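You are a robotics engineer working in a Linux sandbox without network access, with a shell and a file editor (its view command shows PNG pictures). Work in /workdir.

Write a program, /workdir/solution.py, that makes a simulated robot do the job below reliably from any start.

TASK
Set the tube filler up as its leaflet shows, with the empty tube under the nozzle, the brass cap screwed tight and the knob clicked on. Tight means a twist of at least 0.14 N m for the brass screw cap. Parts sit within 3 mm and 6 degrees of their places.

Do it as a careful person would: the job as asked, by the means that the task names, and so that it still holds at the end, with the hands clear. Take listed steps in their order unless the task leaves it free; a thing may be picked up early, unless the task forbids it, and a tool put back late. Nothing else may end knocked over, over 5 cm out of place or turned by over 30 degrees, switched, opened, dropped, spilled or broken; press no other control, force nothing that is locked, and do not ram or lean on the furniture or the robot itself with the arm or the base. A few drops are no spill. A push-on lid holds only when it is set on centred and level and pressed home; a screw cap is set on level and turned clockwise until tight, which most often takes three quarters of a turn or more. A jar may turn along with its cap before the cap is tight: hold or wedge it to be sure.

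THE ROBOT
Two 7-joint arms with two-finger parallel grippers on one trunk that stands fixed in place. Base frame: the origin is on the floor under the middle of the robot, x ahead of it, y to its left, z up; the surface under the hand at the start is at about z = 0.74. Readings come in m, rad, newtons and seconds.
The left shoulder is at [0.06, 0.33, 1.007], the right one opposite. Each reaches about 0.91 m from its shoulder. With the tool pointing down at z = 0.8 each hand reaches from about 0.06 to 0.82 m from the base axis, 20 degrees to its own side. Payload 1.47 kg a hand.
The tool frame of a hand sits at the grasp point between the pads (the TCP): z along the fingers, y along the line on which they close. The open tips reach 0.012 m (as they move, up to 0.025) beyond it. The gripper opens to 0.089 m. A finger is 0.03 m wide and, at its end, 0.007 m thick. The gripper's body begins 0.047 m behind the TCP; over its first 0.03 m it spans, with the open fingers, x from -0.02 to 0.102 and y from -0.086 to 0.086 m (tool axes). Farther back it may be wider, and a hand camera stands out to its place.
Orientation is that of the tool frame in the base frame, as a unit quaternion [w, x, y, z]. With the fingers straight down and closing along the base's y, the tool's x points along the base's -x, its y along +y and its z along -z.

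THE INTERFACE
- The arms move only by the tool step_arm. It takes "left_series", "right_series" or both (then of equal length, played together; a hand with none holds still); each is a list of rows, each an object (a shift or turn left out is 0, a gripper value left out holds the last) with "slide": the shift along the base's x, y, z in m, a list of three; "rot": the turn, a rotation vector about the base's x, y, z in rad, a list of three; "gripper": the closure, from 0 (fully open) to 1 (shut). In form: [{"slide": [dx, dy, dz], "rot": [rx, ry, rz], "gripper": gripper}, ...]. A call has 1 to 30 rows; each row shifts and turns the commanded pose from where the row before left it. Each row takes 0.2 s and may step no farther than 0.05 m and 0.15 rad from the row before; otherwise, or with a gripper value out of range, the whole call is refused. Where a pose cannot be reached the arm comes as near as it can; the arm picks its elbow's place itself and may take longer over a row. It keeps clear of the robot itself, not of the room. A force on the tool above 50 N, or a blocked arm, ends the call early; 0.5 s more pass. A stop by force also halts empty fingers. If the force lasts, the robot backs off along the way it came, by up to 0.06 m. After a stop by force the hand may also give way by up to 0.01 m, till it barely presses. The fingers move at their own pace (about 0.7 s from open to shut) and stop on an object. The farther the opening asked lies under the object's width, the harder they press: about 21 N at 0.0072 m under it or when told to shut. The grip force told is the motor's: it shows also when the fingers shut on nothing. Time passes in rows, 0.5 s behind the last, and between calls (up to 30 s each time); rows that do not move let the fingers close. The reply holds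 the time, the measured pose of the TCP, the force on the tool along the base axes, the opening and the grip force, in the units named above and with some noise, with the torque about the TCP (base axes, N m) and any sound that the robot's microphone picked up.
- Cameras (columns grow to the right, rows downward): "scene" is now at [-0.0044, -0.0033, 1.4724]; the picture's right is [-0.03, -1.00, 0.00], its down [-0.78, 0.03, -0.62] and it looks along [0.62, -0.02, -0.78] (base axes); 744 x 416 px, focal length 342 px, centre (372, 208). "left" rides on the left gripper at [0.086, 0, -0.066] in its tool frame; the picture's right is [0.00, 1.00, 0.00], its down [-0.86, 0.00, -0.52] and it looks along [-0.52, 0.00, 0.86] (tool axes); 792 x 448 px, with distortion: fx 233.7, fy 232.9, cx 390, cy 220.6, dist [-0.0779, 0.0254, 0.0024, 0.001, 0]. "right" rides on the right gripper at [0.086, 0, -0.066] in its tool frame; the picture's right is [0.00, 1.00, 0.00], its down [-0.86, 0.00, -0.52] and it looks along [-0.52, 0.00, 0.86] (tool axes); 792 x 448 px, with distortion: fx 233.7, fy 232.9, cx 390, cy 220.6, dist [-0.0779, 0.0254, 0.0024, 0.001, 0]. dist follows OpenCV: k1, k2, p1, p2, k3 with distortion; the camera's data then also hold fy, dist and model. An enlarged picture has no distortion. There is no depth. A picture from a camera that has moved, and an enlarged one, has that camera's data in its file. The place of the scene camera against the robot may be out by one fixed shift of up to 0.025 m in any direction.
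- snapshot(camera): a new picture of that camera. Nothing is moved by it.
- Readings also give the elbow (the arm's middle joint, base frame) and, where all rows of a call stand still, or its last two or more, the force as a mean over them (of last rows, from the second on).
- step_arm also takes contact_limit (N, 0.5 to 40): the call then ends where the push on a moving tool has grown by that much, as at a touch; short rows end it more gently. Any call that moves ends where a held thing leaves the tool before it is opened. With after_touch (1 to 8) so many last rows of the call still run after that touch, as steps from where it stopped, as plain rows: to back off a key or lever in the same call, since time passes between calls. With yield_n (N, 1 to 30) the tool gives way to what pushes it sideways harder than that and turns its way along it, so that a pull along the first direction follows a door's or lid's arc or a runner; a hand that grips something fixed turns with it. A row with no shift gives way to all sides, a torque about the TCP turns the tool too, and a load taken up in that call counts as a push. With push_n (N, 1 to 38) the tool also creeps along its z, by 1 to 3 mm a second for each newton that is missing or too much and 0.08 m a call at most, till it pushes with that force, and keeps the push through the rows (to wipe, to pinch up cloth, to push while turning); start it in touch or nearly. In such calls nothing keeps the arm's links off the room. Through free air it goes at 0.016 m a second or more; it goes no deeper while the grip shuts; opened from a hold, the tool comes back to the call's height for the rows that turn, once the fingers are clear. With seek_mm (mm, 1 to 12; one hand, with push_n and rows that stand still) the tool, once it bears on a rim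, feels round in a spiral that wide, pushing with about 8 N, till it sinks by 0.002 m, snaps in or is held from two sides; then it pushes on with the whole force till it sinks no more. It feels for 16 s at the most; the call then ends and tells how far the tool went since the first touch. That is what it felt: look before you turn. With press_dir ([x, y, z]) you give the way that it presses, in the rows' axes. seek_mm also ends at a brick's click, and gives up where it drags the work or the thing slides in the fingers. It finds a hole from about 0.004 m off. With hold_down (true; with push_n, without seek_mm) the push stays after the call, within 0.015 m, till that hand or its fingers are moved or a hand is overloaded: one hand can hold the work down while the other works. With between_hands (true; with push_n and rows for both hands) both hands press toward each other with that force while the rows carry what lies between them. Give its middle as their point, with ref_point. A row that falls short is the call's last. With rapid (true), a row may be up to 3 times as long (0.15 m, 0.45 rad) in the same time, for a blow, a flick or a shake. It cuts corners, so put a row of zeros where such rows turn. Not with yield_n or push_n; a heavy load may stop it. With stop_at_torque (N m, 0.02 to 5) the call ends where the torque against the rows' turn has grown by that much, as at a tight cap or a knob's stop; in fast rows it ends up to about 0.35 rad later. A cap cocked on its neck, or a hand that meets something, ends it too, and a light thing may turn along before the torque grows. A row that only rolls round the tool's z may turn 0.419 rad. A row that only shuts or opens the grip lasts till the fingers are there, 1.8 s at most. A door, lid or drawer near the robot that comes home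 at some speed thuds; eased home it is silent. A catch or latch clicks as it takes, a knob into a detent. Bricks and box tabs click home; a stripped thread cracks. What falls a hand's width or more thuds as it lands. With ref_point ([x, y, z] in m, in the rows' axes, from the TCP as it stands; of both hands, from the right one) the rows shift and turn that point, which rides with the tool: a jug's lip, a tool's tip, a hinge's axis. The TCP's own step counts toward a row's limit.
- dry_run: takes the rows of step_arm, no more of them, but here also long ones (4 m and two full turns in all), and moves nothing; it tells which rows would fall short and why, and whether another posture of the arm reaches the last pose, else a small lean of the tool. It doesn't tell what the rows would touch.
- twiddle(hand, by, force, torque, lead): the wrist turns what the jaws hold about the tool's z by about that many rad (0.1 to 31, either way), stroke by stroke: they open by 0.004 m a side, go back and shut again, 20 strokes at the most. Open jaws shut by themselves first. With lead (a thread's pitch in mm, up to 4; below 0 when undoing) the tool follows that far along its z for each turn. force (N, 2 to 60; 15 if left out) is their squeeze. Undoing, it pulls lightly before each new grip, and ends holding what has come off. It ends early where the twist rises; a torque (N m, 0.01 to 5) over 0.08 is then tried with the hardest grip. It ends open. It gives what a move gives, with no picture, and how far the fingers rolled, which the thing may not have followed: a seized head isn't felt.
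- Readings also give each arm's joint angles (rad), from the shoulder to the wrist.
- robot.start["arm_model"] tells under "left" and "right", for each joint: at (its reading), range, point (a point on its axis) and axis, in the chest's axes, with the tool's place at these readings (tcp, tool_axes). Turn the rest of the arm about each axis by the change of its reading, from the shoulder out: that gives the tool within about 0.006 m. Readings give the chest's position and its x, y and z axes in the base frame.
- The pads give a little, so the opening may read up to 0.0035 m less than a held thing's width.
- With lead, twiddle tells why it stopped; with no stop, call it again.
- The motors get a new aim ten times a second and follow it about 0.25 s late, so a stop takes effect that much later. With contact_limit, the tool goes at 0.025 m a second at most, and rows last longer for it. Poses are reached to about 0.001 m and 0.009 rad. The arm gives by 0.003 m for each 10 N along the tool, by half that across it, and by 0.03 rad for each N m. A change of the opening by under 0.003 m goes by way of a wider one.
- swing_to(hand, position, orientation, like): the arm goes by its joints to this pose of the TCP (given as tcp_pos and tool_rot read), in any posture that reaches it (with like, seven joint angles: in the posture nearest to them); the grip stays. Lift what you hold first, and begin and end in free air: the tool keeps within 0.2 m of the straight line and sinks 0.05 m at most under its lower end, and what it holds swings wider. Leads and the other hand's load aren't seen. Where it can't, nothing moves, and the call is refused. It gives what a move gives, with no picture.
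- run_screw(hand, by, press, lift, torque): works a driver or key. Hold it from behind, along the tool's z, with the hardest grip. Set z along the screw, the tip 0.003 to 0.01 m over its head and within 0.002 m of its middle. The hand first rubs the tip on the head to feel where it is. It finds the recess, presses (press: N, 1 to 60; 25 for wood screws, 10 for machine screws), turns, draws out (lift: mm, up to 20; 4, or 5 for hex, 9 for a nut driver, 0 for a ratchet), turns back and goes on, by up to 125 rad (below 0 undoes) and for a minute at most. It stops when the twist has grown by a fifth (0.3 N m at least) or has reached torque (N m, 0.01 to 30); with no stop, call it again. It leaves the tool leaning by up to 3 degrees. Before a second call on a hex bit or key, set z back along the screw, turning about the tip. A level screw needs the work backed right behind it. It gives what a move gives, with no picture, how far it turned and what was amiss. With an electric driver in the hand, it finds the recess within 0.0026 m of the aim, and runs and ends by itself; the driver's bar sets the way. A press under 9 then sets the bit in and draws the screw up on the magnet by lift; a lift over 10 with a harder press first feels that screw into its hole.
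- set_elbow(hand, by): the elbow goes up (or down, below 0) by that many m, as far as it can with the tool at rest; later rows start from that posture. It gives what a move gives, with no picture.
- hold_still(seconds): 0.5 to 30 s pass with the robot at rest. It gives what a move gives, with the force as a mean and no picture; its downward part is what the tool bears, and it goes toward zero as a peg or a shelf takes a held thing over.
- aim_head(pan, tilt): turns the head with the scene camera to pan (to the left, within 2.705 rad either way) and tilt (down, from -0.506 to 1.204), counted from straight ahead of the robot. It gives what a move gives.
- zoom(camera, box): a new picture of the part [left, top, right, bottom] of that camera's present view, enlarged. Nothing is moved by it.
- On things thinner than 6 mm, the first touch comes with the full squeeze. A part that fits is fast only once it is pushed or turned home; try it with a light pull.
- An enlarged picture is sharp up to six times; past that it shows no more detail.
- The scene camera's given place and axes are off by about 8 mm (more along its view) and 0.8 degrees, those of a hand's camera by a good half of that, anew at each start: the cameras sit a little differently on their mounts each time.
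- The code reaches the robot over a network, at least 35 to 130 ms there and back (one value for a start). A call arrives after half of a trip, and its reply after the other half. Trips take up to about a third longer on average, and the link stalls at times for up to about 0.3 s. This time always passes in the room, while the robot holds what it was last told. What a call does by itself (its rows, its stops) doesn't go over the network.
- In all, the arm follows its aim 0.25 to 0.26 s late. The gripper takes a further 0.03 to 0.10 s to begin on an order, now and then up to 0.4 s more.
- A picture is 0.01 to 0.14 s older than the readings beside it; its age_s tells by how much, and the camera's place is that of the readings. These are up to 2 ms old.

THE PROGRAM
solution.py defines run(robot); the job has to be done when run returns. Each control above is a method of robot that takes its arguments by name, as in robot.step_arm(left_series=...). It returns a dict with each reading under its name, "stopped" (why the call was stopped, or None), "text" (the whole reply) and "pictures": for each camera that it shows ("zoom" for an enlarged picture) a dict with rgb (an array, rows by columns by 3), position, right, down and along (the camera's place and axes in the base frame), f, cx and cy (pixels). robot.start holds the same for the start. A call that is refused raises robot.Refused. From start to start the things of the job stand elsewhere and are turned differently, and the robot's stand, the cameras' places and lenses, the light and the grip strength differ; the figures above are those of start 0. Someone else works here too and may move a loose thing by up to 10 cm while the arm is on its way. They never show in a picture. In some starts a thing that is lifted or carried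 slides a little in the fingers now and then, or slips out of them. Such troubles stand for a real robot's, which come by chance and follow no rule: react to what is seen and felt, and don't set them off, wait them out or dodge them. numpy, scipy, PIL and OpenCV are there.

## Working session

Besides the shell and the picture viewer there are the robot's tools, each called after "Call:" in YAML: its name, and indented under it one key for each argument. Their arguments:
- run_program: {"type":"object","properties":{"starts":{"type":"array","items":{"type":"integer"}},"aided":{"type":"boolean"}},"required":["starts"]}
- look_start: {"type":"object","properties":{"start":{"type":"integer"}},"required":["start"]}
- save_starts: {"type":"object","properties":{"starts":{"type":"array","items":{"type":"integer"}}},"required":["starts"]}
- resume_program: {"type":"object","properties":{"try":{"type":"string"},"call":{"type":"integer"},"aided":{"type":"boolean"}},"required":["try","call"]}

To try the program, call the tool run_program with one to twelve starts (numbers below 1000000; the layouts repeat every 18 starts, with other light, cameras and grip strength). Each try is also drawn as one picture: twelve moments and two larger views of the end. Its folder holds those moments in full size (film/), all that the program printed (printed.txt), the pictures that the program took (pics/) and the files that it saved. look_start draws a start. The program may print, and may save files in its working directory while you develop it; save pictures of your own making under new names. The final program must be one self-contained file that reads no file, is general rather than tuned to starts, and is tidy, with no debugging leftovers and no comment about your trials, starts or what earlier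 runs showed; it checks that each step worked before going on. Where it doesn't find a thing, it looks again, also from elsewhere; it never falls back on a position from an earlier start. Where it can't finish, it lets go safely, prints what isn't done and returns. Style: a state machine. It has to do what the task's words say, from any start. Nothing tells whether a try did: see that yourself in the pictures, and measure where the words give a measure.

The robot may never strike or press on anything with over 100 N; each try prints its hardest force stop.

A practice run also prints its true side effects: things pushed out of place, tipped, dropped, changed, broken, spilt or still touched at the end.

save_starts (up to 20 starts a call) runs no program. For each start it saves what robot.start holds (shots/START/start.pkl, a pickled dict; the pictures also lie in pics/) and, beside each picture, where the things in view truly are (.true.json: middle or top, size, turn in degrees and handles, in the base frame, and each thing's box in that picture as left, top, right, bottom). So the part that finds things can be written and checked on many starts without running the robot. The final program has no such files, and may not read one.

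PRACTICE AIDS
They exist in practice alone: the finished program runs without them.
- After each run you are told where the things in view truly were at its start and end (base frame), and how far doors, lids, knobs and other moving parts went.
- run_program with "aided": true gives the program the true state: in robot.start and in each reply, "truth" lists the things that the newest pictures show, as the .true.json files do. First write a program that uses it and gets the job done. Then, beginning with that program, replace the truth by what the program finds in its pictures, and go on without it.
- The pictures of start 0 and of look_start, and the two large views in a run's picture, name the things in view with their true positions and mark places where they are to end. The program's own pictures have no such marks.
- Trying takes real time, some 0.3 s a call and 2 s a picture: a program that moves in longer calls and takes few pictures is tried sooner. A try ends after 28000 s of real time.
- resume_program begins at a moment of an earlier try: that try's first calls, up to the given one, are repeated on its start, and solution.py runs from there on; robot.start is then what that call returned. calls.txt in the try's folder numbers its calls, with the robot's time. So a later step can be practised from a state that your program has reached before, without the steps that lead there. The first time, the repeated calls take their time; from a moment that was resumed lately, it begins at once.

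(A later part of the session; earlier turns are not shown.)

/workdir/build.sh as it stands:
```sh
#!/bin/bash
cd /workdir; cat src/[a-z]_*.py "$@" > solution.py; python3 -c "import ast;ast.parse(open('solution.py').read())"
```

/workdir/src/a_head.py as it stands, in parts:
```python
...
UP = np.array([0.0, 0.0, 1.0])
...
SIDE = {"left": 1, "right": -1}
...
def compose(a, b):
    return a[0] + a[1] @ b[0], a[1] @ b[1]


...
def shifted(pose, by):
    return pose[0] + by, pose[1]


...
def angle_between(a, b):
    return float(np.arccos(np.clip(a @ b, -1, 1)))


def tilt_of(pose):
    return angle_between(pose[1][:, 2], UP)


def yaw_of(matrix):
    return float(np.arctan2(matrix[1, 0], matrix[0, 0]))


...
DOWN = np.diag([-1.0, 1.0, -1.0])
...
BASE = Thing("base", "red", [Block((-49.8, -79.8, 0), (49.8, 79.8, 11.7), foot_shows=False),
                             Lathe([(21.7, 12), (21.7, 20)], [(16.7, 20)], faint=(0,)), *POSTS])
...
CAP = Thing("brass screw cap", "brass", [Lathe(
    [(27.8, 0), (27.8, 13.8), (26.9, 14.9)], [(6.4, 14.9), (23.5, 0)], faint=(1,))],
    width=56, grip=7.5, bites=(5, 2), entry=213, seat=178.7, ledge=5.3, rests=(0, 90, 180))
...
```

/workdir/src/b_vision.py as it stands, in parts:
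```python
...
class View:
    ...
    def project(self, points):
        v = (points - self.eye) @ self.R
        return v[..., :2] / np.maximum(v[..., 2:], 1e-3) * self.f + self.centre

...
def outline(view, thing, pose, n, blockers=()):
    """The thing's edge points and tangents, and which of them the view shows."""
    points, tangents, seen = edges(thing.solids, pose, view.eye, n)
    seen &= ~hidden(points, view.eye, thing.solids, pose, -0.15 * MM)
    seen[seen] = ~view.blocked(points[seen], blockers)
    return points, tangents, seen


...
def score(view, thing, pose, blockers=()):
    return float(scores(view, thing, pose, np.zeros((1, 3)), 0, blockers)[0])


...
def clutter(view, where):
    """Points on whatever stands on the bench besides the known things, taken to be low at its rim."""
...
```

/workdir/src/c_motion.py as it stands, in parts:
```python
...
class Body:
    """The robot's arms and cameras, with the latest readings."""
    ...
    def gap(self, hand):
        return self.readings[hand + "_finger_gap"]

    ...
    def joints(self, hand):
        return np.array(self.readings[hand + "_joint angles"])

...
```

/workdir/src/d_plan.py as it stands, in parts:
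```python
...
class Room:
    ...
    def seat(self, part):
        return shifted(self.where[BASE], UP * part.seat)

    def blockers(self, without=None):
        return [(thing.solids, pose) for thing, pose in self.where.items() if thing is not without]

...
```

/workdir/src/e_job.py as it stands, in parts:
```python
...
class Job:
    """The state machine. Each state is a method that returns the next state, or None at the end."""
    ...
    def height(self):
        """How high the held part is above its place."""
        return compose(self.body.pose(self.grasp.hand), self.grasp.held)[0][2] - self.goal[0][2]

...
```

```bash
cd /workdir && sed -n 380,700p src/e_job.py; cat dev/trace.py dev/tools.py
```

```text
        rough = np.linalg.lstsq(rows, np.ravel(sightings - UP * TABLE_Z), rcond=None)[0]

        def scene(x):
            for view in views:
                view.remount(x[:6])
            return [(view, BASE, (np.r_[x[6:8], TABLE_Z], spin(x[8])), ()) for view in views]

        x = fit(scene, np.r_[rough[:3], 0, 0, 0, rough[3:], yaw_of(room.where[BASE][1])],
                [3 * MM] * 3 + [0.01] * 3 + [3 * MM, 3 * MM, 0.02], [8, 6, 5, 4, 3, 3, 2, 2, 1.5, 1.5])
        if min(score(*item) for item in scene(x)) < CLEARLY_SEEN:
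            raise Trouble(f"the {hand} camera's views of the base do not agree")
        body.mounts[hand] = x[:6]
        return scene(x)[0][2]

    def may_be_at(self, view, thing, pose):
        """Whether the thing stood about there at first, or the head camera's picture has changed there since."""
        first = self.first_places.get(thing)
        if first is None or length(thing.middle(pose) - thing.middle(first)) < 0.03:
            return True
        return view.sample(view.changed_since(self.first_view), view.project(placed(thing.core, pose))[None]).mean() > 0.4

    def locate(self, view, things):
        """Finds these things standing upright, so that no two claim the same spot."""
        room, options = self.room, {}
        for thing in things:
            room.where.pop(thing, None)
        for thing in things:
            if thing is not TUBE:
                stances = thing.stances(TABLE_Z + YOKE_STAND * (thing is YOKE), [0])
                others = [(t, pose) for t, pose in room.where.items() if t is not TUBE]
                options[thing] = [f for f in search(view, thing, stances, WORK_AREA, blockers=room.blockers())
                                  if f[0] > SEEN and not clashes(thing, f[1], others)
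                                  and self.may_be_at(view, thing, f[1])]
        best = 0, {}
        clearest_first = sorted(options, key=lambda thing: -sum(f[0] for f in options[thing][:1]))
        for order in (list(options), list(options)[::-1], clearest_first):
            total, chosen = 0, {}
            for thing in order:
                for fit_score, pose in options[thing]:
                    if not clashes(thing, pose, chosen.items()):
                        total, chosen[thing] = total + fit_score, pose
                        break
            best = max(best, (total, chosen), key=lambda b: b[0])
        room.where.update(best[1])
        if RACK in best[1] and TUBE not in self.upset:
            room.where[TUBE] = compose(room.where[RACK], TUBE_IN_RACK)

    def still_there(self, view, thing):
        """Whether the picture shows the thing where it stood, or cannot tell."""
        if thing not in self.room.where:
            return False
        pose, others = self.room.where[thing], self.room.blockers(thing)
        if view.blocked(placed(thing.skin[::15], pose), others).mean() > 0.4:
            return True
        return scores(view, thing, pose, lattice(*around((0, 0), 9 * MM), MM), MM, others).max() > 0.33

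    def matches(self, view, area, least):
        """Poses of the part that fit this picture, however it lies, the best first."""
        room, part = self.room, self.part
        others, seat, tilts = room.blockers(), room.seat(part), {0, *part.rests}
        found = search(view, part, part.stances(TABLE_Z, tilts), area, keep=8, blockers=others)
        for thing, level in ((BASE, YOKE_STAND), (BATTENS, YOKE_STAND), (YOKE, YOKE.seat + YOKE.height)):
            if thing in room.where and (thing is not YOKE or YOKE in self.fitted):
                found += search(view, part, part.stances(TABLE_Z + level, tilts),
                                around(room.where[thing][0], 0.06), keep=2, blockers=others)
        found = [f for f in found if not clashes(part, f[1], room.where.items())]
        found.append((scores(view, part, seat, lattice(*around((0, 0), 3 * MM), MM), MM, others).max() + 0.1, seat))
        return [pose for fit_score, pose in sorted(found, key=lambda f: -f[0]) if fit_score > least]

    def changes(self, view):
        """The part set upright on each spot where the picture has changed for no known reason, the largest first."""
        known = view.covered_by([*self.room.where.items(), *self.first_places.items()])
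        _, _, stats, middles = cv2.connectedComponentsWithStats(view.changed_since(self.first_view) * (1 - known))
        sizes = stats[:, cv2.CC_STAT_AREA]
        spots = view.on_plane(middles[[i for i in np.argsort(-sizes) if i and sizes[i] > 120]], TABLE_Z + 0.015)
        return [shifted(self.part.resting(np.eye(3), TABLE_Z), spot * (1, 1, 0)) for spot in spots if spot[0] > 0.2]

    def hints(self):
        """Poses where the part may lie: first by the head camera, then from close by all over the bench."""
        body, room, part = self.body, self.room, self.part
        view = self.overview()
        poses = [pose for pose in self.matches(view, REACH_AREA, 0.3) if self.may_be_at(view, part, pose)]
        changes = self.changes(view)
        yield from poses[:2] + changes[:3] + poses[2:4]
        x, y, _ = room.where[BASE][0]
        for spot in [(x + 0.1, y), (x, y), (x, y + 0.2), (x, y - 0.2), (x + 0.17, y + 0.2), (x + 0.17, y - 0.2),
                     (x + 0.22, y), *product((0.38,), (0, 0.25, -0.25)), (x, y + 0.42), (x, y - 0.4)]:
            points = lattice(*around(spot, 0.1), 0.05) + UP * TABLE_Z
            for hand, tool in room.outlooks(points, 0.26)[:1]:
                self.go(hand, tool)
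                yield from self.matches(body.look(hand, points, 0.05), around(spot, 0.14), SEEN)[:1]

    def likely_places(self):
        """The hints, without those at a spot that has been tried."""
        tried = []
        for pose in self.hints():
            middle = self.part.middle(pose)
            if all(length(middle - earlier) > 0.02 for earlier in tried):
                tried.append(middle)
                yield pose

    def confirm(self, view, believed):
        """The part's pose from a close view if it stands upright about where it is believed; else None."""
        part, others = self.part, self.room.blockers(self.part)
        stance = shifted(believed, believed[0] * (-1, -1, 0))
        for fit_score, pose in search(view, part, [stance], around(believed[0], 0.02), 1, 2 * MM, others):
            free = settle([view], part, pose, [3 * MM] * 3 + [0.1, 0.1, 0], 3 * MM, others)
            free_score = score(view, part, free, others)
            if tilt_of(free) > 0.08 or abs(free[0][2] - pose[0][2]) > 5 * MM:
                return pose if fit_score > max(CLEARLY_SEEN, free_score - 0.05) else None
            if max(fit_score, free_score) > 0.45:
                return pose
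        return None

    def recognise(self, views, believed):
        """The part's pose, however it lies, from close views of the place where it is believed; or None."""
        room, part = self.room, self.part
        others, middle, level = room.blockers(part), part.middle(believed), part.lowest(believed)

        def rated(pose):
            each = [score(view, part, pose, others) for view in views]
            possible = self.in_place(pose) or part.lowest(pose) > TABLE_Z - 3 * MM and not clashes(
                part, pose, [other for other in room.where.items() if other[0] is not RACK or tilt_of(pose) > 0.1])
            return possible * (np.mean(each) + max(each) + min(each)) / 3, pose

        def refined(pose):
            return self.squared(views, settle(views, part, pose, [3 * MM] * 3 + [0.15] * 3, 3 * MM, others), others)

        found = [rated(refined(believed))]
        levels = [level] + [z for z in (TABLE_Z, TABLE_Z + YOKE_STAND) if abs(z - level) > 4 * MM]
        slants = np.radians((25, 50, 70, 110, 130, 155) if part.round else (20, 45, 90))
        for tilts, enough in (({0, *part.rests}, 0.68), (slants, CLEARLY_SEEN + 0.05)):
            for (i, view), z in product(enumerate(views), levels):
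                if max(f[0] for f in found) > enough:
                    break
                for _, pose in search(view, part, part.stances(z, tilts), around(middle, 0.04), 3, 2 * MM, others):
                    depths = unit(part.middle(pose) - view.eye) * np.arange(-0.03, 0.031, 0.002)[:, None]
                    deeper = depths[scores(views[i - 1], part, pose, depths, 3 * MM, others).argmax()]
                    found.append(rated(refined(shifted(pose, deeper * (len(views) > 1)))))
        top = max(f[0] for f in found)
        if top < (0.3 if self.in_place(believed) and self.in_place(max(found, key=lambda f: f[0])[1]) else SEEN):
            return None
        poses = [pose for rating, pose in found if rating > 0.85 * top]
        if part in (SOCKET, CAP):
            poses += [part.upended(pose) for pose in poses]
        pose = max(poses, key=lambda p: sum(evidence(view, part, p, others) for view in views))
        if part is BARREL:
            return max(pose, part.upended(pose), key=lambda p: max(thread_shows(view, p, others) for view in views))
        return part.upended(pose) if part is YOKE and tilt_of(pose) > np.pi / 2 else pose

    def squared(self, views, pose, others):
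        """The pose set exactly on the resting tilt and the level that it is close to, if there are such."""
        part, axis = self.part, pose[1][:, 2]
        tilt = min((0, *part.rests), key=lambda t: abs(t - tilt_of(pose)))
        if abs(tilt - tilt_of(pose)) > 0.045:
            return pose
        if part.round:
            yaw = np.arctan2(axis[1], axis[0]) if np.sin(tilt) > 0.1 else 0
        else:
            yaw = yaw_of(pose[1])
        R = spin(yaw) @ turn([0, tilt, 0])
        pose = part.middle(pose) - R[:, 2] * part.height / 2, R
        levels = TABLE_Z + np.array([0, YOKE_STAND, TUBE_IN_RACK[0][2] * (part is TUBE)])
        drop = min(levels - part.lowest(pose), key=abs)
        level = abs(drop) < 1.5 * MM
        turns = not part.round or np.sin(tilt) > 0.1
        return settle(views, part, shifted(pose, UP * drop * level),
                      [2 * MM, 2 * MM, 2 * MM * (not level), 0, 0, 0.05 * turns], 1.5 * MM, others)

    def in_place(self, pose):
        seat = self.room.seat(self.part)
        off = pose[0] - seat[0]
        askew = 0 if self.part.round else abs(np.sin(yaw_of(pose[1]) - yaw_of(seat[1])))
        return length(off[:2]) < 2.6 * MM and -6 * MM < off[2] < 2.6 * MM and max(tilt_of(pose), askew) < 0.07

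    def held_pose(self, view, tool, may_turn):
        """The held part's pose in this view; it counts as having slid or turned only if that fits clearly better."""
        part, grasp, others = self.part, self.grasp, self.room.blockers()

        def rated(pose, depth, turning, handicap):
            spread = [2 * MM, 0.7 * MM, depth, 0.005, turning, 0.005]
            pose = settle([view], part, pose, spread, 1.5 * MM, others, tool[1])
            return score(view, part, pose, others) - handicap, pose

        known = compose(tool, grasp.held)
        found = [rated(known, 0, 0.02 * may_turn, 0)]
        drops = -UP * np.arange(-6, 20)[:, None] * MM
        for pose in (known, compose(tool, grasp.taken)):
            slid = shifted(pose, drops[scores(view, part, pose, drops, 1.5 * MM, others).argmax()])
            found.append(rated(slid, 2 * MM, 0.02 * may_turn, 0.04))
        if may_turn and max(f[0] for f in found) < CLEARLY_SEEN:
            slides = lattice(*around((0, 0), 0.015), 1.5 * MM)[:, [0, 2, 1]] @ tool[1].T
            pinch = placed(UP * part.grip, known)
            for angle in np.arange(-1.2, 1.21, 0.12):
                R = turn(tool[1][:, 1] * angle)
                turned = pinch + R @ (known[0] - pinch), R @ known[1]
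                slid = shifted(turned, slides[scores(view, part, turned, slides, 1.5 * MM, others).argmax()])
                found.append(rated(slid, 3 * MM, 0.04, 0.1 + 0.1 * abs(angle)))
        rating, pose = max(found, key=lambda f: f[0])
        return pose if rating > 0.3 else known

    def sight(self, may_turn=True):
        """Measures how the part sits in the fingers; returns where the filler shows, off its known place."""
        body, room, part, grasp = self.body, self.room, self.part, self.grasp
        body.rest()
        tool = body.pose(grasp.hand)
        pose, seat = compose(tool, grasp.held), room.seat(part)
        at_filler = length((pose[0] - seat[0])[:2]) < 0.02
        points = [placed(part.skin[::7], pose)] + [seat[0] + lattice(*around((0, 0), 0.025), 0.05)] * at_filler
        view = body.look(grasp.hand, np.vstack(points), 0.012)
        pose = self.held_pose(view, tool, may_turn)
        grasp.held = compose(invert(tool), pose)
        if not at_filler:
            return np.zeros(3)

        def scene(shift):
            return [(view, thing, shifted(room.where[thing], shift), [(part.solids, pose)] + room.blockers(thing))
                    for thing in (BASE, *self.fitted)]

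        return fit(scene, np.zeros(3), [0.7 * MM] * 3, [6, 4, 3, 2, 1.5]) * (1, 1, 0)

    # ---- moving things

    def go(self, hand, tool):
        """Takes the hand to a pose, with the other one out of the way unless it holds the barrel."""
        body = self.body
        for other in SIDE:
            if other != hand and not body.squeezes(other):
                self.park(other)
        load = (body.carried[hand], self.grasp.held) if hand in body.carried else None
        if body.miss(hand, tool) < 0.015:
            body.move(hand, tool)
        else:
            body.travel(hand, *self.room.way(hand, tool, load))

    def park(self, hand):
        body = self.body
        if body.miss(hand, parked(hand)) > 0.02:
            body.travel(hand, *self.room.way(hand, parked(hand)))
            if np.abs(body.joints(hand) - body.arms[hand].solve(parked(hand))).max() > 0.25:
                body.swing(hand, parked(hand))

    def park_both(self):
        for hand in SIDE:
            self.park(hand)

    def reach_round(self, part, grasp, look=True):
        """Brings the open fingers round the part, and centres them on it as seen from there."""
        body, room, hand = self.body, self.room, grasp.hand
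        if abs(body.gap(hand) - grasp.opening) > 2 * MM:
            body.grip(hand, grasp.opening)
        self.go(hand, backed_off(grasp.tool))
        if body.feel(hand, between(grasp.tool, backed_off(grasp.tool), 0.4), 4) or body.feel(hand, grasp.tool, 4):
            raise Trouble(f"something is in the way at the {part.name}")
        if look:
            before, others = room.where[part], room.blockers(part)
            view = body.look(hand, placed(part.skin[::7], before), 0.01)
            turns = not part.round or np.sin(tilt_of(before)) > 0.1
            pose = settle([view], part, before, [2 * MM, 2 * MM, 0, 0, 0, 0.03 * turns], 2 * MM, others)
            if score(view, part, pose, others) < 0.25:
                raise Trouble(f"the {part.name} is not between the fingers")
            room.where[part] = pose
            grasp.tool = compose(pose, invert(grasp.held))
        if body.miss(hand, grasp.tool) > 0.6 * MM:
            body.feel(hand, grasp.tool, 4)

    def tool_at(self, height):
        """The tool's pose that holds the part so high above its place."""
        return compose(shifted(self.goal, UP * height), invert(self.grasp.held))

    def height(self):
        """How high the held part is above its place."""
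        return compose(self.body.pose(self.grasp.hand), self.grasp.held)[0][2] - self.goal[0][2]

    def lower(self):
        """Lowers the part for as long as it goes on sinking; tells whether it then rests in its place."""
        limit, touched = 5, False
        for _ in range(10):
            before = self.height()
            aim = before - 0.025 if before > 0.03 else -0.008
            touched = self.body.feel(self.grasp.hand, self.tool_at(aim), limit)
            if self.height() < (1.5 * MM if touched else -6 * MM) or touched and self.height() > before - 0.7 * MM:
                break
            limit = 7 if touched else limit
        if not -5 * MM < self.height() < self.part.ledge / 2:
            self.sight(may_turn=False)
        return touched and -5 * MM < self.height() < self.part.ledge / 2

    def let_go(self, hand):
        """Opens the fingers and draws them back."""
        body = self.body
        if body.squeezes(hand) or hand in body.carried:
            body.grip(hand, min(body.gap(hand) + 0.012, FULL_GAP))
        body.expect_free(hand, body.glide(hand, backed_off(body.pose(hand)), 0.01))

    def steepest_first(self):
        return sorted(SIDE, key=lambda hand: self.body.pose(hand)[1][2, 2])

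    def clear(self, hand):
        """Lowers what the hand holds straight down till it touches, lets go and parks the hand."""
        body = self.body
        if hand in body.carried:
            tool = body.pose(hand)
            body.feel(hand, shifted(tool, UP * (TABLE_Z - tool[0][2])), 4)
            self.room.where[self.part] = compose(body.pose(hand), self.grasp.held)
        if body.miss(hand, parked(hand)) > 0.02:
            self.let_go(hand)
            self.park(hand)


def run(robot):
    Job(robot).run()


# ================= development tracing (not part of the final program)
import pickle, time, traceback, functools
LOG=open('log.txt','w'); np.set_printoptions(precision=2,suppress=True,linewidth=220)
JOB=[None]; VIEWS=[]
def log(*a): print(*a,file=LOG,flush=True)
def ps(p): return 'None' if p is None else f"{p[0]*1000} tilt {np.degrees(tilt_of(p)):.1f} az {np.degrees(np.arctan2(p[1][1,2],p[1][0,2]) if np.sin(tilt_of(p))>.1 else yaw_of(p[1])):.0f}"
_call=Body.call; NC=[0]
def call(self,name,**k):
    NC[0]+=1
    try: return _call(self,name,**k)
    finally:
        r=self.readings
        if name not in('zoom','snapshot'):
            hs=[h for h in SIDE if h+'_series' in k or k.get('hand')==h]
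            extra=[l[:90] for l in r['text'].split('\n') if not l.startswith(('left','right','chest','head ','clock'))]
            opts={a:b for a,b in k.items() if a in('contact_limit','push_n','seek_mm','by')}
            for h in hs: log(f"      #{NC[0]} {r['clock']} {name} {h[0]} n{len(k.get(h+'_series',[]))}",opts or '',np.array(r[h+'_tcp_pos'])*1000,'F',r[h+'_ft_force'],'gap',r[h+'_finger_gap'],r[h+'_grasp_force'],'q',np.round(self.joints(h)[2:],1),extra or '')
Body.call=call
_look=Body.look
def look(self,camera,*a,**k):
    v=_look(self,camera,*a,**k); flush(); VIEWS.append([v,camera,[],len(VIEWS),STATE[0],NC[0]]); return v
Body.look=look
STATE=['']
def flush():
    if VIEWS and VIEWS[-1][0] is not None:
        v,cam,items,n,state,nc=VIEWS[-1]; j=JOB[0]; img=v.rgb.copy()
        for th,pose in items or list(j.room.where.items()):
            p,t,seen=outline(v,th,pose,48,j.room.blockers(th))
            for u in np.round(v.project(p[seen])).astype(int): img[u[1],u[0]]=(0,255,0)
        name=f"v{n:03d}_{state}_{j.part.name.split()[-1] if j.part else ''}"
        cv2.putText(img,name,(5,15),0,.5,(255,255,0)); cv2.imwrite(name+'.jpg',img[...,::-1],[1,92])
        pickle.dump(dict(rgb=v.rgb,f=v.f,cx=v.centre[0]+.5,cy=v.centre[1]+.5,pose=(v.eye,v.R),camera=cam,call=nc,tool=v.blockers[0][1] if v.blockers else None,gap=j.body.gap(cam) if v.blockers else None,
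            where={t.name:p for t,p in j.room.where.items()},items=[(t.name,p) for t,p in items]),open(name+'.pkl','wb'))
        VIEWS[-1][0]=None
_score=score
def traced(name,after=None):
    f=getattr(Job,name)
    @functools.wraps(f)
    def g(self,*a,**k):
        JOB[0]=self
        if not after:
            STATE[0]=name; log(f"== {name} {self.part and self.part.name} #{NC[0]} t={self.body.readings['clock']} cpu={time.process_time():.0f}")
            pickle.dump({k:v for k,v in dump(self).items()},open(f'state_{NC[0]:04d}_{name}.pkl','wb'))
        try: r=f(self,*a,**k)
        except Trouble as t:
            if not after: log('!! TROUBLE',t)
            raise
        if after: after(self,r,*a)
        return r
    setattr(Job,name,g)
def dump(j):
    N=lambda t: t and t.name
    return dict(where={t.name:p for t,p in j.room.where.items()},table=j.room.table,clutter=j.room.clutter.astype(np.float32),mounts=j.body.mounts,cal=j.calibrations,fitted=[t.name for t in j.fitted],fallen=[t.name for t in j.fallen],
        tight=j.cap_tight,part=N(j.part),grasp=j.grasp and dict(j.grasp.__dict__),goal=j.goal,carried={h:p.name for h,p in j.body.carried.items()})
for n in 'find_base calibrate choose survey look_for examine take carry insert press_on release accept put_aside tighten recover give_up finish'.split(): traced(n)
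def a_rec(j,r,view,bel):
    if r: VIEWS[-1][2].append((j.part,r))
    log('   recognise',f'v{len(VIEWS)-1}',r and round(_score(view,j.part,r,j.room.blockers(j.part)),2),ps(r),'believed',ps(bel))
traced('recognise',a_rec)
def a_sight(j,r):
    v=VIEWS[-1][0]; p=compose(j.body.pose(j.grasp.hand),j.grasp.held); VIEWS[-1][2]+=[(j.part,p)]+[(t,shifted(j.room.where[t],r)) for t in [BASE]+j.fitted]
    log('   sight',f'v{len(VIEWS)-1}',round(_score(v,j.part,p,j.room.blockers()),2),'held',j.grasp.held[0]*1000,'pose',ps(p),'stack',r*1000)
traced('sight',a_sight)
traced('lower',lambda j,r: log('   lower',r,'height %.1f'%(j.height()*1000),(compose(j.body.pose(j.grasp.hand),j.grasp.held)[0]-j.goal[0])[:2]*1000))
traced('locate',lambda j,r,v,things: things and log('   locate',{t.name.split()[-1]:(j.room.where[t][0]*1000).round().tolist()+[round(_score(v,t,j.room.where[t]),2)] if t in j.room.where else None for t in things}))
traced('spot',lambda j,r,v,*a: log('   spot',f'v{len(VIEWS)-1}',r,r and (ps(j.room.where[j.part]),_score(v,j.part,j.room.where[j.part],j.room.blockers(j.part)))))
traced('calibrate_hand',lambda j,r,h: log('   calibrated',h,r*1000,j.body.mounts[h]*1000))
def a_in(j,r,p):
    if STATE[0]=='release':
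        VIEWS[-1][2].append((j.part,p)); log('   placed',f'v{len(VIEWS)-1}',r,round(_score(VIEWS[-1][0],j.part,p,j.room.blockers(j.part)),2),(p[0]-j.room.seat(j.part)[0])*1000,'tilt %.1f'%np.degrees(tilt_of(p)))
traced('in_place',a_in)
def a_reach(j,r,part,g,*a):
    log('   reached',part.name,g.hand,'kind',g.kind,'lean %.2f'%angle_between(g.tool[1][:,2],-UP),'yaw %.2f'%yaw_of(g.tool[1]@DOWN),'merit %.1f'%g.merit,ps(j.room.where[part]),VIEWS[-1][0] and round(_score(VIEWS[-1][0],part,j.room.where[part],j.room.blockers(part)),2),'held',g.held[0]*1000)
traced('reach_round',a_reach)
def run(robot):
    j=Job(robot); JOB[0]=j
    try: j.run()
    except Exception: log(traceback.format_exc()); print(traceback.format_exc()[-600:])
    flush(); log('END',j.body.readings['clock'],time.process_time(),{t.name:ps(p) for t,p in j.room.where.items() if t is CAP})
import sys,pickle,time,json,glob; sys.path.insert(0,'/workdir')
import importlib,types
S=types.ModuleType('S'); sys.modules['S']=S
exec(compile(''.join(open(f).read() for f in sorted(glob.glob('/workdir/src/[a-z]_*.py'))),'/workdir/all.py','exec'),S.__dict__)
globals().update({k:v for k,v in S.__dict__.items() if not k.startswith('__')})
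from PIL import Image
np.set_printoptions(precision=3,suppress=True,linewidth=200)
def truth(s):
    T={}
    for c in ['scene','left','right']:
        for t in json.load(open(f'/workdir/shots/{s%18}/pics/000_{c}.true.json'))['things']: T[t['name']]=np.array(t['centre'])
    T['empty tube']=T['empty paint tube']; T['base']=T['yoke']-[0.05,0.178,0]; T['rack']=T['empty tube']-[0,0.032,0]
    return T
def paint(img,view,thing,pose,col=(0,255,0),n=64,blockers=()):
    p,t,seen=outline(view,thing,pose,n,blockers)
    for u in np.round(view.project(p[seen])).astype(int): img[u[1],u[0]]=col
    return img

import glob, os
BY={t.name:t for t in [BASE,RACK,*PARTS]}
def load(path,mount=None):
    """A saved view; with mount, remounted from the nominal camera pose."""
    d=pickle.load(open(path,'rb'))
    bl=[(fingers(d['gap'])+HAND_BODY,d['tool'])] if d['tool'] is not None else []
    v=View(d,d['pose'] if mount is None else compose(d['tool'],HAND_CAMERA),np.zeros(6) if mount is None else mount,bl)
    v.d=d; v.where={BY[k]:p for k,p in d['where'].items()}; v.name=os.path.basename(path)[:-4]
    return v
def state_at(run,call):
    fs=sorted(glob.glob(f'{run}/state_*.pkl')); f=[x for x in fs if int(os.path.basename(x)[6:10])<=call][-1]
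    return pickle.load(open(f,'rb'))
def ps(p): return 'None' if p is None else f"{np.round(p[0]*1000,1)} tilt {np.degrees(tilt_of(p)):.1f} az {np.degrees(np.arctan2(p[1][1,2],p[1][0,2]) if np.sin(tilt_of(p))>.1 else yaw_of(p[1])):.0f}"
def draw(v,items,blockers=(),label=''):
    img=v.rgb.copy()
    for th,pose in items:
        p,t,seen=outline(v,th,pose,64,blockers)
        for u in np.round(v.project(p[seen])).astype(int): img[u[1],u[0]]=(0,255,0)
    cv2.putText(img,label or getattr(v,'name',''),(5,15),0,.5,(255,255,0)); return img
def sheet(imgs,cols,path='/tmp/m.png',scale=1):
    imgs=[cv2.resize(cv2.resize(i,(792,448)),None,fx=scale,fy=scale,interpolation=cv2.INTER_AREA) for i in imgs]
    while len(imgs)%cols: imgs.append(imgs[0]*0)
    cv2.imwrite(path,np.vstack([np.hstack(imgs[i:i+cols]) for i in range(0,len(imgs),cols)])[...,::-1])
MOUNTS=pickle.load(open('/workdir/dev/mounts.pkl','rb'))
def loadc(path):
    run=os.path.dirname(path); cam=pickle.load(open(path,'rb'))['camera']
    return load(path,MOUNTS[run][cam]) if run in MOUNTS and cam in SIDE else load(path)
```

```bash
cd /workdir && cat > dev/trace.py <<'EOF'


# ================= development tracing (not part of the final program)
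import pickle, time, traceback, functools
LOG=open('log.txt','w'); np.set_printoptions(precision=2,suppress=True,linewidth=220)
JOB=[None]; VIEWS=[]; STATE=['']; NC=[0]
def log(*a): print(*a,file=LOG,flush=True)
def ps(p): return 'None' if p is None else f"{p[0]*1000} tilt {np.degrees(tilt_of(p)):.1f} az {np.degrees(np.arctan2(p[1][1,2],p[1][0,2]) if np.sin(tilt_of(p))>.1 else yaw_of(p[1])):.0f}"
_call=Body.call
def call(self,name,**k):
    NC[0]+=1
    try: return _call(self,name,**k)
    finally:
        r=self.readings
        if name not in('zoom','snapshot'):
            hs=[h for h in SIDE if h+'_series' in k or k.get('hand')==h]
            extra=[l[:90] for l in r['text'].split('\n') if not l.startswith(('left','right','chest','head ','clock'))]
            opts={a:b for a,b in k.items() if a in('contact_limit','push_n','seek_mm','by')}
            for h in hs: log(f"      #{NC[0]} {r['clock']} {name} {h[0]} n{len(k.get(h+'_series',[]))}",opts or '',np.array(r[h+'_tcp_pos'])*1000,'F',r[h+'_ft_force'],'gap',r[h+'_finger_gap'],r[h+'_grasp_force'],'q',np.round(self.joints(h)[2:],1),extra or '')
            if name=='twiddle': log('   twiddle keys',[(a,r[a]) for a in r if not a.startswith(('left','right','chest','head ','text','pictures'))])
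Body.call=call
class Rec: pass
_zoom=Body.zoom
def zoom(self,camera,box):
    v=_zoom(self,camera,box); j=JOB[0]; r=Rec(); r.v,r.items,r.cam=v,[],camera
    r.name=f"v{len(VIEWS):03d}_{STATE[0]}_{j.part.name.split()[-1] if j.part else ''}"; v.rec=r
    r.d=dict(rgb=v.rgb,f=v.f,cx=v.centre[0]+.5,cy=v.centre[1]+.5,camera=camera,call=NC[0],tool=self.pose(camera) if camera in SIDE else None,gap=self.gap(camera) if camera in SIDE else None,where={t.name:p for t,p in j.room.where.items()})
    r.where=dict(j.room.where); VIEWS.append(r); return v
Body.zoom=zoom
def flush():
    for r in VIEWS:
        if r.v is None: continue
        v=r.v; img=v.rgb.copy(); where=r.where if r.cam in SIDE else JOB[0].room.where
        for th,pose in r.items or list(where.items()):
            p,t,seen=outline(v,th,pose,48,[(o.solids,q) for o,q in where.items() if o is not th])
            for u in np.round(v.project(p[seen])).astype(int): img[u[1],u[0]]=(0,255,0)
        cv2.putText(img,r.name,(5,15),0,.5,(255,255,0)); cv2.imwrite(r.name+'.jpg',img[...,::-1],[1,92])
        pickle.dump(dict(r.d,pose=(v.eye,v.R),items=[(t.name,p) for t,p in r.items]),open(r.name+'.pkl','wb')); r.v=r.d=None
def dump(j):
    N=lambda t: t and t.name
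    return dict(where={t.name:p for t,p in j.room.where.items()},clutter=j.room.clutter.astype(np.float32),mounts=j.body.mounts,cal=j.calibrated,fitted=[t.name for t in j.fitted],upset=[t.name for t in j.upset],
        first={t.name:p for t,p in j.first_places.items()},box=j.bench_box,tight=j.cap_tight,part=N(j.part),grasp=j.grasp and dict(j.grasp.__dict__),goal=j.goal,carried={h:p.name for h,p in j.body.carried.items()})
def traced(name,after=None):
    f=getattr(Job,name)
    @functools.wraps(f)
    def g(self,*a,**k):
        JOB[0]=self
        if not after:
            flush(); STATE[0]=name; log(f"== {name} {self.part and self.part.name} #{NC[0]} t={self.body.readings['clock']} cpu={time.process_time():.0f}")
            pickle.dump(dump(self),open(f'state_{NC[0]:04d}_{name}.pkl','wb'))
        try: r=f(self,*a,**k)
        except Trouble as t:
            if not after: log('!! TROUBLE',t)
            raise
        if after: after(self,r,*a)
        return r
    setattr(Job,name,g)
for n in 'find_base calibrate choose survey examine look_for study plan_grasp take carry insert press_on release accept put_aside tighten recover give_up finish'.split(): traced(n)
sc=lambda j,v,p,t=None: round(score(v,t or j.part,p,j.room.blockers(t or j.part)),2)
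def a_rec(j,r,views,bel):
    for v in views: v.rec.items.append((j.part,r or bel))
    log('   recognise',[v.rec.name[:4] for v in views],r and [sc(j,v,r) for v in views],ps(r),'believed',ps(bel))
traced('recognise',a_rec)
def a_conf(j,r,v,bel):
    v.rec.items.append((j.part,r or bel)); log('   confirm',v.rec.name[:4],r and sc(j,v,r),ps(r),'believed',ps(bel))
traced('confirm',a_conf)
def a_sight(j,r):
    v=VIEWS[-1].v; p=compose(j.body.pose(j.grasp.hand),j.grasp.held); v.rec.items+=[(j.part,p)]+[(t,shifted(j.room.where[t],r)) for t in [BASE]+j.fitted]
    log('   sight',v.rec.name[:4],sc(j,v,p),'held',j.grasp.held[0]*1000,'slid',(j.grasp.held[0]-j.grasp.taken[0])*1000,'pose',ps(p),'stack',r*1000)
traced('sight',a_sight)
traced('lower',lambda j,r: log('   lower',r,'height %.1f'%(j.height()*1000),(compose(j.body.pose(j.grasp.hand),j.grasp.held)[0]-j.goal[0])[:2]*1000))
traced('locate',lambda j,r,v,things: things and log('   locate',v.rec.name[:4],{t.name.split()[-1]:(j.room.where[t][0]*1000).round().tolist()+[round(score(v,t,j.room.where[t]),2)] if t in j.room.where else None for t in things}))
traced('matches',lambda j,r,v,*a: log('   matches',v.rec.name[:4],[(ps(p),sc(j,v,p)) for p in r[:4]]))
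traced('changes',lambda j,r,v,*a: log('   changes',[(p[0]*1000).round() for p in r[:5]]))
traced('calibrate_hand',lambda j,r,h: log('   calibrated',h,ps(r),j.body.mounts[h]*1000))
def a_in(j,r,p):
    if STATE[0]=='release':
        v=VIEWS[-1].v; v.rec.items.append((j.part,p)); log('   placed',v.rec.name[:4],r,sc(j,v,p),(p[0]-j.room.seat(j.part)[0])*1000,'tilt %.1f'%np.degrees(tilt_of(p)))
traced('in_place',a_in)
def a_reach(j,r,part,g,*a):
    v=VIEWS[-1].v
    if v: v.rec.items.append((part,j.room.where[part]))
    log('   reached',part.name,g.hand,'kind',g.kind,'lean %.2f'%angle_between(g.tool[1][:,2],-UP),'yaw %.2f'%yaw_of(g.tool[1]@DOWN),'merit %.1f'%g.merit,ps(j.room.where[part]),v and sc(j,v,j.room.where[part],part),'held',g.held[0]*1000)
traced('reach_round',a_reach)
def run(robot):
    j=Job(robot); JOB[0]=j
    try: j.run()
    except Exception: log(traceback.format_exc()); print(traceback.format_exc()[-600:])
    flush(); log('END',j.body.readings['clock'],time.process_time(),{t.name:ps(p) for t,p in j.room.where.items() if t is CAP},dict(setbacks=sum(j.setbacks.values())))
EOF
grep -h "twiddle" runs/014_start2/log.txt | head -5; grep -n "rolled" dev/src_014/*.py dev/e*.py; ls runs | tail -30; cat /tmp/t3.py | head -40
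```

```text
      #405 878.9 twiddle r n0 {'by': 5.0} [583.   -0.2 940.7] F [0.1, -0.5, 0.8] gap 0.0705 0.1 q [ 0.6  1.4 -0.3  1.3  0.2] ['fingers rolled: 4.992', 'strokes: 3']
      #406 898.0 twiddle r n0 {'by': 5.0} [583.5   0.3 938.8] F [-0.5, -0.2, -0.6] gap 0.0705 0.0 q [ 0.1  1.4 -0.   1.2  1.9] ['fingers rolled: 4.992', 'strokes: 3']
      #407 921.9 twiddle r n0 {'by': 5.0} [583.2   0.7 937.7] F [-0.2, 0.0, 0.1] gap 0.0708 0.0 q [ 0.2  1.4 -0.1  1.2  0.6] ['fingers rolled: 2.286', 'strokes: 3', 'stopped: the twist at the wrist rose to the torque asked for']
      #408 933.2 twiddle r n0 {'by': 5.0} [583.5   0.7 937.9] F [-0.1, 0.4, 0.5] gap 0.0694 0.1 q [ 0.2  1.4 -0.1  1.2  0.7] ['fingers rolled: 0.017', 'strokes: 2', 'stopped: the twist at the wrist rose to the torque asked for']
002_start0
003_start3
004_start0
005_start0
006_start0
007_start1
007_start10
007_start11
007_start13
007_start17
007_start2
007_start3
007_start4
007_start6
007_start8
008_start0
009_start0
010_start0
011_start0
012_start0
013_start0
013_start3
014_start1
014_start2
014_start4
014_start5
014_start6
014_start7
014_start8
014_start9
from dev.tools import *
def mkroom(s):
    st=pickle.load(open(f'shots/{s}/start.pkl','rb'))
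    class R: start=st
    b=Body(R); room=Room(b); T=truth(s); I=np.eye(3)
    room.where[BASE]=(T['base']*[1,1,0]+UP*.74,I); room.where[RACK]=(T['rack']*[1,1,0]+UP*.74,I)
    for p in PARTS: room.where[p]=(T[p.name]*[1,1,0]+UP*(.74+.012*(p is YOKE)+.004*(p is TUBE)),I)
    return b,room
if __name__=='__main__':
  for s in map(int,sys.argv[1:]):
    b,room=mkroom(s)
    try:
        d=pickle.load(open(f'runs/007_start{s}/survey.pkl','rb'))[0]; v=View(d,d['pose'],np.zeros(6))
        pb=search(v,BASE,BASE.stances(.74,[0]),WORK_AREA)[0][1]; m=np.zeros(6); m[:3]=(room.where[BASE][0]-pb[0])@v.R; v.remount(m)
        room.clutter=clutter(v,room.where,.74)
    except FileNotFoundError: pass
    print('layout',s)
    for p in PARTS:
        t0=time.time()
        if p is KNOB:
            c=room.cap_grasps(); print('   cap',c and [(g.hand,round(g.merit,1),np.round(g.tool[1][:,2],2)) for g in c],round(time.time()-t0,1)); t0=time.time()
        g=room.plan(p,[])
        if g:
            f=room.fitting(g.hand,p,g.held)
            print('  ',p.name[-6:],np.round(room.where[p][0][:2],2),g.hand,'m %.1f'%g.merit,'pitch %.2f bite %.0f aside %.0f'%(g.kind[1],g.kind[2]*1e3,g.kind[3]*1e3),'spare %.0f'%((g.opening-p.width)*1e3),'fit',f and round(f[0],1),'t %.1f'%(time.time()-t0))
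        else: print('  ',p.name,'NONE',time.time()-t0)
        room.where[p]=room.seat(p)
```

```bash
cd /workdir && sed -i 's/clutter(v,room.where,.74)/clutter(v,room.where)/; s/    return b,room/    room.where[BATTENS]=shifted(room.where[YOKE],-UP*YOKE_STAND)\n    return b,room/' /tmp/t3.py && cp /tmp/t3.py dev/plan_test.py && time python3 dev/plan_test.py 7 12 14 15 16 && ./build.sh dev/trace.py
```

```text
layout 7
   socket [0.41 0.11] right m 24.5 pitch 0.00 bite 11 aside 0 spare 18 fit 7.7 t 1.0
   y tube [0.49 0.2 ] left m 26.7 pitch 0.00 bite 13 aside 0 spare 18 fit 7.8 t 0.9
   yoke [0.58 0.18] left m 23.7 pitch 0.00 bite 10 aside 0 spare 18 fit 7.4 t 0.1
   nozzle [0.63 0.03] left m 23.3 pitch 0.00 bite 10 aside 0 spare 18 fit 1.9 t 4.8
   barrel [ 0.54 -0.22] right m 25.6 pitch 0.00 bite 12 aside 0 spare 18 fit 7.8 t 0.6
   piston [ 0.44 -0.17] right m 26.8 pitch 0.00 bite 13 aside 0 spare 18 fit 3.7 t 1.0
   ew cap [ 0.62 -0.09] right m 19.0 pitch 0.00 bite 5 aside 0 spare 18 fit 5.3 t 0.7
   cap [('left', np.float64(-28.7), array([-0. , -1. , -0.1])), ('right', np.float64(14.8), array([ 0.,  0., -1.]))] 0.6
   m knob [ 0.37 -0.02] left m 24.5 pitch 0.00 bite 11 aside 0 spare 18 fit 7.8 t 0.7
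layout 12
   socket [0.69 0.15] left m 24.3 pitch 0.00 bite 11 aside 0 spare 18 fit 7.3 t 0.5
   y tube [0.49 0.1 ] left m 26.6 pitch 0.00 bite 13 aside 0 spare 18 fit 7.7 t 0.8
   yoke [0.58 0.08] left m 23.5 pitch 0.00 bite 10 aside 0 spare 18 fit 7.3 t 0.1
   nozzle [ 0.59 -0.09] right m 18.7 pitch 0.00 bite 10 aside 0 spare 18 fit 2.0 t 4.6
   barrel [ 0.64 -0.2 ] right m 25.4 pitch 0.00 bite 12 aside 0 spare 18 fit 7.9 t 0.4
   piston [ 0.67 -0.05] right m 26.1 pitch 0.00 bite 13 aside 0 spare 18 fit 3.8 t 1.2
   ew cap [ 0.41 -0.06] left m 19.2 pitch 0.00 bite 5 aside 0 spare 18 fit 5.3 t 0.9
   cap [('left', np.float64(-28.9), array([-0. , -1. , -0.1])), ('right', np.float64(14.9), array([ 0.,  0., -1.]))] 0.6
   m knob [ 0.49 -0.23] right m 24.2 pitch 0.00 bite 11 aside 0 spare 18 fit 7.9 t 0.7
layout 14
   socket [0.38 0.1 ] right m 24.7 pitch 0.00 bite 11 aside 0 spare 18 fit 7.7 t 0.9
   y tube [0.49 0.2 ] left m 26.7 pitch 0.00 bite 13 aside 0 spare 18 fit 7.7 t 0.9
   yoke [0.58 0.18] left m 23.7 pitch 0.00 bite 10 aside 0 spare 18 fit 7.3 t 0.1
   nozzle [0.37 0.19] right m 23.5 pitch 0.00 bite 10 aside 0 spare 18 fit 1.9 t 5.3
   barrel [ 0.34 -0.17] left m 25.4 pitch 0.00 bite 12 aside 0 spare 18 fit 7.7 t 0.7
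   piston [ 0.41 -0.08] right m 26.8 pitch 0.00 bite 13 aside 0 spare 18 fit 3.7 t 1.0
   ew cap [ 0.67 -0.08] right m 18.9 pitch 0.00 bite 5 aside 0 spare 18 fit 5.3 t 0.6
   cap [('left', np.float64(-28.7), array([-0. , -1. , -0.1])), ('right', np.float64(14.8), array([ 0.,  0., -1.]))] 0.6
   m knob [ 0.65 -0.21] right m 24.4 pitch 0.00 bite 11 aside 0 spare 18 fit 7.8 t 0.4
layout 15
   socket [ 0.67 -0.14] right m 24.3 pitch 0.00 bite 11 aside 0 spare 18 fit 7.7 t 0.4
   y tube [0.49 0.2 ] left m 26.7 pitch 0.00 bite 13 aside 0 spare 18 fit 7.7 t 0.9
   yoke [0.58 0.18] left m 11.8 pitch 0.00 bite 2 aside 0 spare 18 fit 7.3 t 0.2
   nozzle [0.43 0.04] left m 23.8 pitch 0.00 bite 10 aside 0 spare 18 fit 1.8 t 5.5
   barrel [0.67 0.17] left m 25.3 pitch 0.00 bite 12 aside 0 spare 18 fit 7.7 t 0.4
   piston [ 0.39 -0.32] right m 27.0 pitch 0.00 bite 13 aside 0 spare 18 fit 3.8 t 0.6
   ew cap [ 0.47 -0.14] left m 18.9 pitch 0.00 bite 5 aside 0 spare 18 fit 5.2 t 0.9
   cap [('left', np.float64(-28.7), array([-0. , -1. , -0.1])), ('right', np.float64(14.8), array([ 0.,  0., -1.]))] 0.6
   m knob [ 0.6  -0.01] right m 19.4 pitch -0.15 bite 11 aside -8 spare 18 fit 5.6 t 5.2
layout 16
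   socket [0.69 0.16] left m 24.3 pitch 0.00 bite 11 aside 0 spare 18 fit 7.8 t 0.5
   y tube [0.49 0.25] left m 26.8 pitch 0.00 bite 13 aside 0 spare 18 fit 7.9 t 0.7
   yoke [0.58 0.23] left m 23.7 pitch 0.00 bite 10 aside 0 spare 18 fit 7.5 t 0.1
   nozzle [0.6  0.06] left m 18.7 pitch 0.00 bite 10 aside 0 spare 18 fit 2.0 t 4.7
   barrel [0.67 0.02] left m 25.1 pitch 0.00 bite 12 aside 0 spare 18 fit 7.9 t 0.7
   piston [0.38 0.01] left m 26.7 pitch 0.00 bite 13 aside 0 spare 18 fit 3.8 t 0.9
   ew cap [ 0.65 -0.06] right m 18.9 pitch 0.00 bite 5 aside 0 spare 18 fit 5.4 t 0.8
   cap [('left', np.float64(-28.6), array([-0. , -1. , -0.1])), ('right', np.float64(14.7), array([ 0.,  0., -1.]))] 0.6
   m knob [ 0.51 -0.14] right m 24.7 pitch 0.00 bite 11 aside 0 spare 18 fit 7.9 t 0.6
real	0m55.311s
user	0m55.192s
sys	0m0.068s
```

Call:
run_program:
  starts: [7,12]

```text
start 7: the program ran to its end; ended at 658 s after 315 calls; force stops 0; side effects: none; picture: runs/015_start7/film.png
truly, at the start (base frame, m): tube socket middle [0.413, 0.114, 0.761], turned -170.0 degrees; empty paint tube middle [0.489, 0.202, 0.785], turned -90.0 degrees; yoke middle [0.584, 0.178, 0.756], turned -90.0 degrees; brass nozzle middle [0.626, 0.029, 0.76], turned 140.0 degrees; steel barrel middle [0.542, -0.217, 0.771], turned 46.0 degrees; piston middle [0.445, -0.168, 0.781], turned -85.0 degrees; brass screw cap middle [0.622, -0.091, 0.747], turned -11.0 degrees; palm knob middle [0.373, -0.017, 0.752], turned -125.0 degrees; brass-gear roll middle [0.527, -0.38, 0.774], turned -90.0 degrees; two-gear roll middle [0.599, -0.375, 0.774], turned -90.0 degrees; black-gear roll middle [0.671, -0.372, 0.774], turned -90.0 degrees
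truly, at the end (base frame, m): tube socket middle [0.534, 0.0, 0.775], turned 159.0 degrees; empty paint tube middle [0.535, 0.001, 0.8], turned -117.0 degrees; yoke middle [0.534, 0.0, 0.852], turned -90.0 degrees; brass nozzle middle [0.534, 0.0, 0.85], turned -144.0 degrees; steel barrel middle [0.534, -0.001, 0.893], turned 53.0 degrees; piston middle [0.534, 0.0, 0.912], turned -70.0 degrees; brass screw cap middle [0.534, -0.001, 0.921], turned -19.0 degrees; palm knob middle [0.534, 0.0, 0.953], turned -140.0 degrees; brass-gear roll middle [0.527, -0.38, 0.774], turned -90.0 degrees; two-gear roll middle [0.599, -0.375, 0.774], turned -90.0 degrees; bearing comb middle [0.549, -0.74, 0.759], turned -90.0 degrees
Done: all parts are fitted, the cap is tight and the knob is clicked on.

start 12: the program ran to its end; ended at 757 s after 351 calls; force stops 0; side effects: none; picture: runs/015_start12/film.png
truly, at the start (base frame, m): tube socket middle [0.689, 0.153, 0.761], turned 14.0 degrees; empty paint tube middle [0.489, 0.102, 0.785], turned -90.0 degrees; yoke middle [0.584, 0.078, 0.756], turned -90.0 degrees; brass nozzle middle [0.593, -0.091, 0.76], turned -72.0 degrees; steel barrel middle [0.642, -0.204, 0.771], turned 130.0 degrees; piston middle [0.666, -0.05, 0.781], turned -20.0 degrees; brass screw cap middle [0.41, -0.063, 0.747], turned 14.0 degrees; palm knob middle [0.49, -0.23, 0.752], turned 175.0 degrees; brass-gear roll middle [0.527, -0.48, 0.774], turned -90.0 degrees; two-gear roll middle [0.599, -0.475, 0.774], turned -90.0 degrees
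truly, at the end (base frame, m): tube socket middle [0.534, -0.1, 0.775], turned -1.0 degrees; empty paint tube middle [0.533, -0.1, 0.8], turned -105.0 degrees; yoke middle [0.534, -0.1, 0.852], turned -90.0 degrees; brass nozzle middle [0.534, -0.099, 0.85], turned -163.0 degrees; steel barrel middle [0.534, -0.099, 0.893], turned 122.0 degrees; piston middle [0.534, -0.1, 0.912], turned -20.0 degrees; brass screw cap middle [0.534, -0.099, 0.921], turned 22.0 degrees; palm knob middle [0.534, -0.1, 0.953], turned -154.0 degrees; brass-gear roll middle [0.527, -0.48, 0.774], turned -90.0 degrees; two-gear roll middle [0.599, -0.475, 0.774], turned -90.0 degrees
take: the yoke slipped out of the left hand
Done: all parts are fitted, the cap is tight and the knob is clicked on.
```

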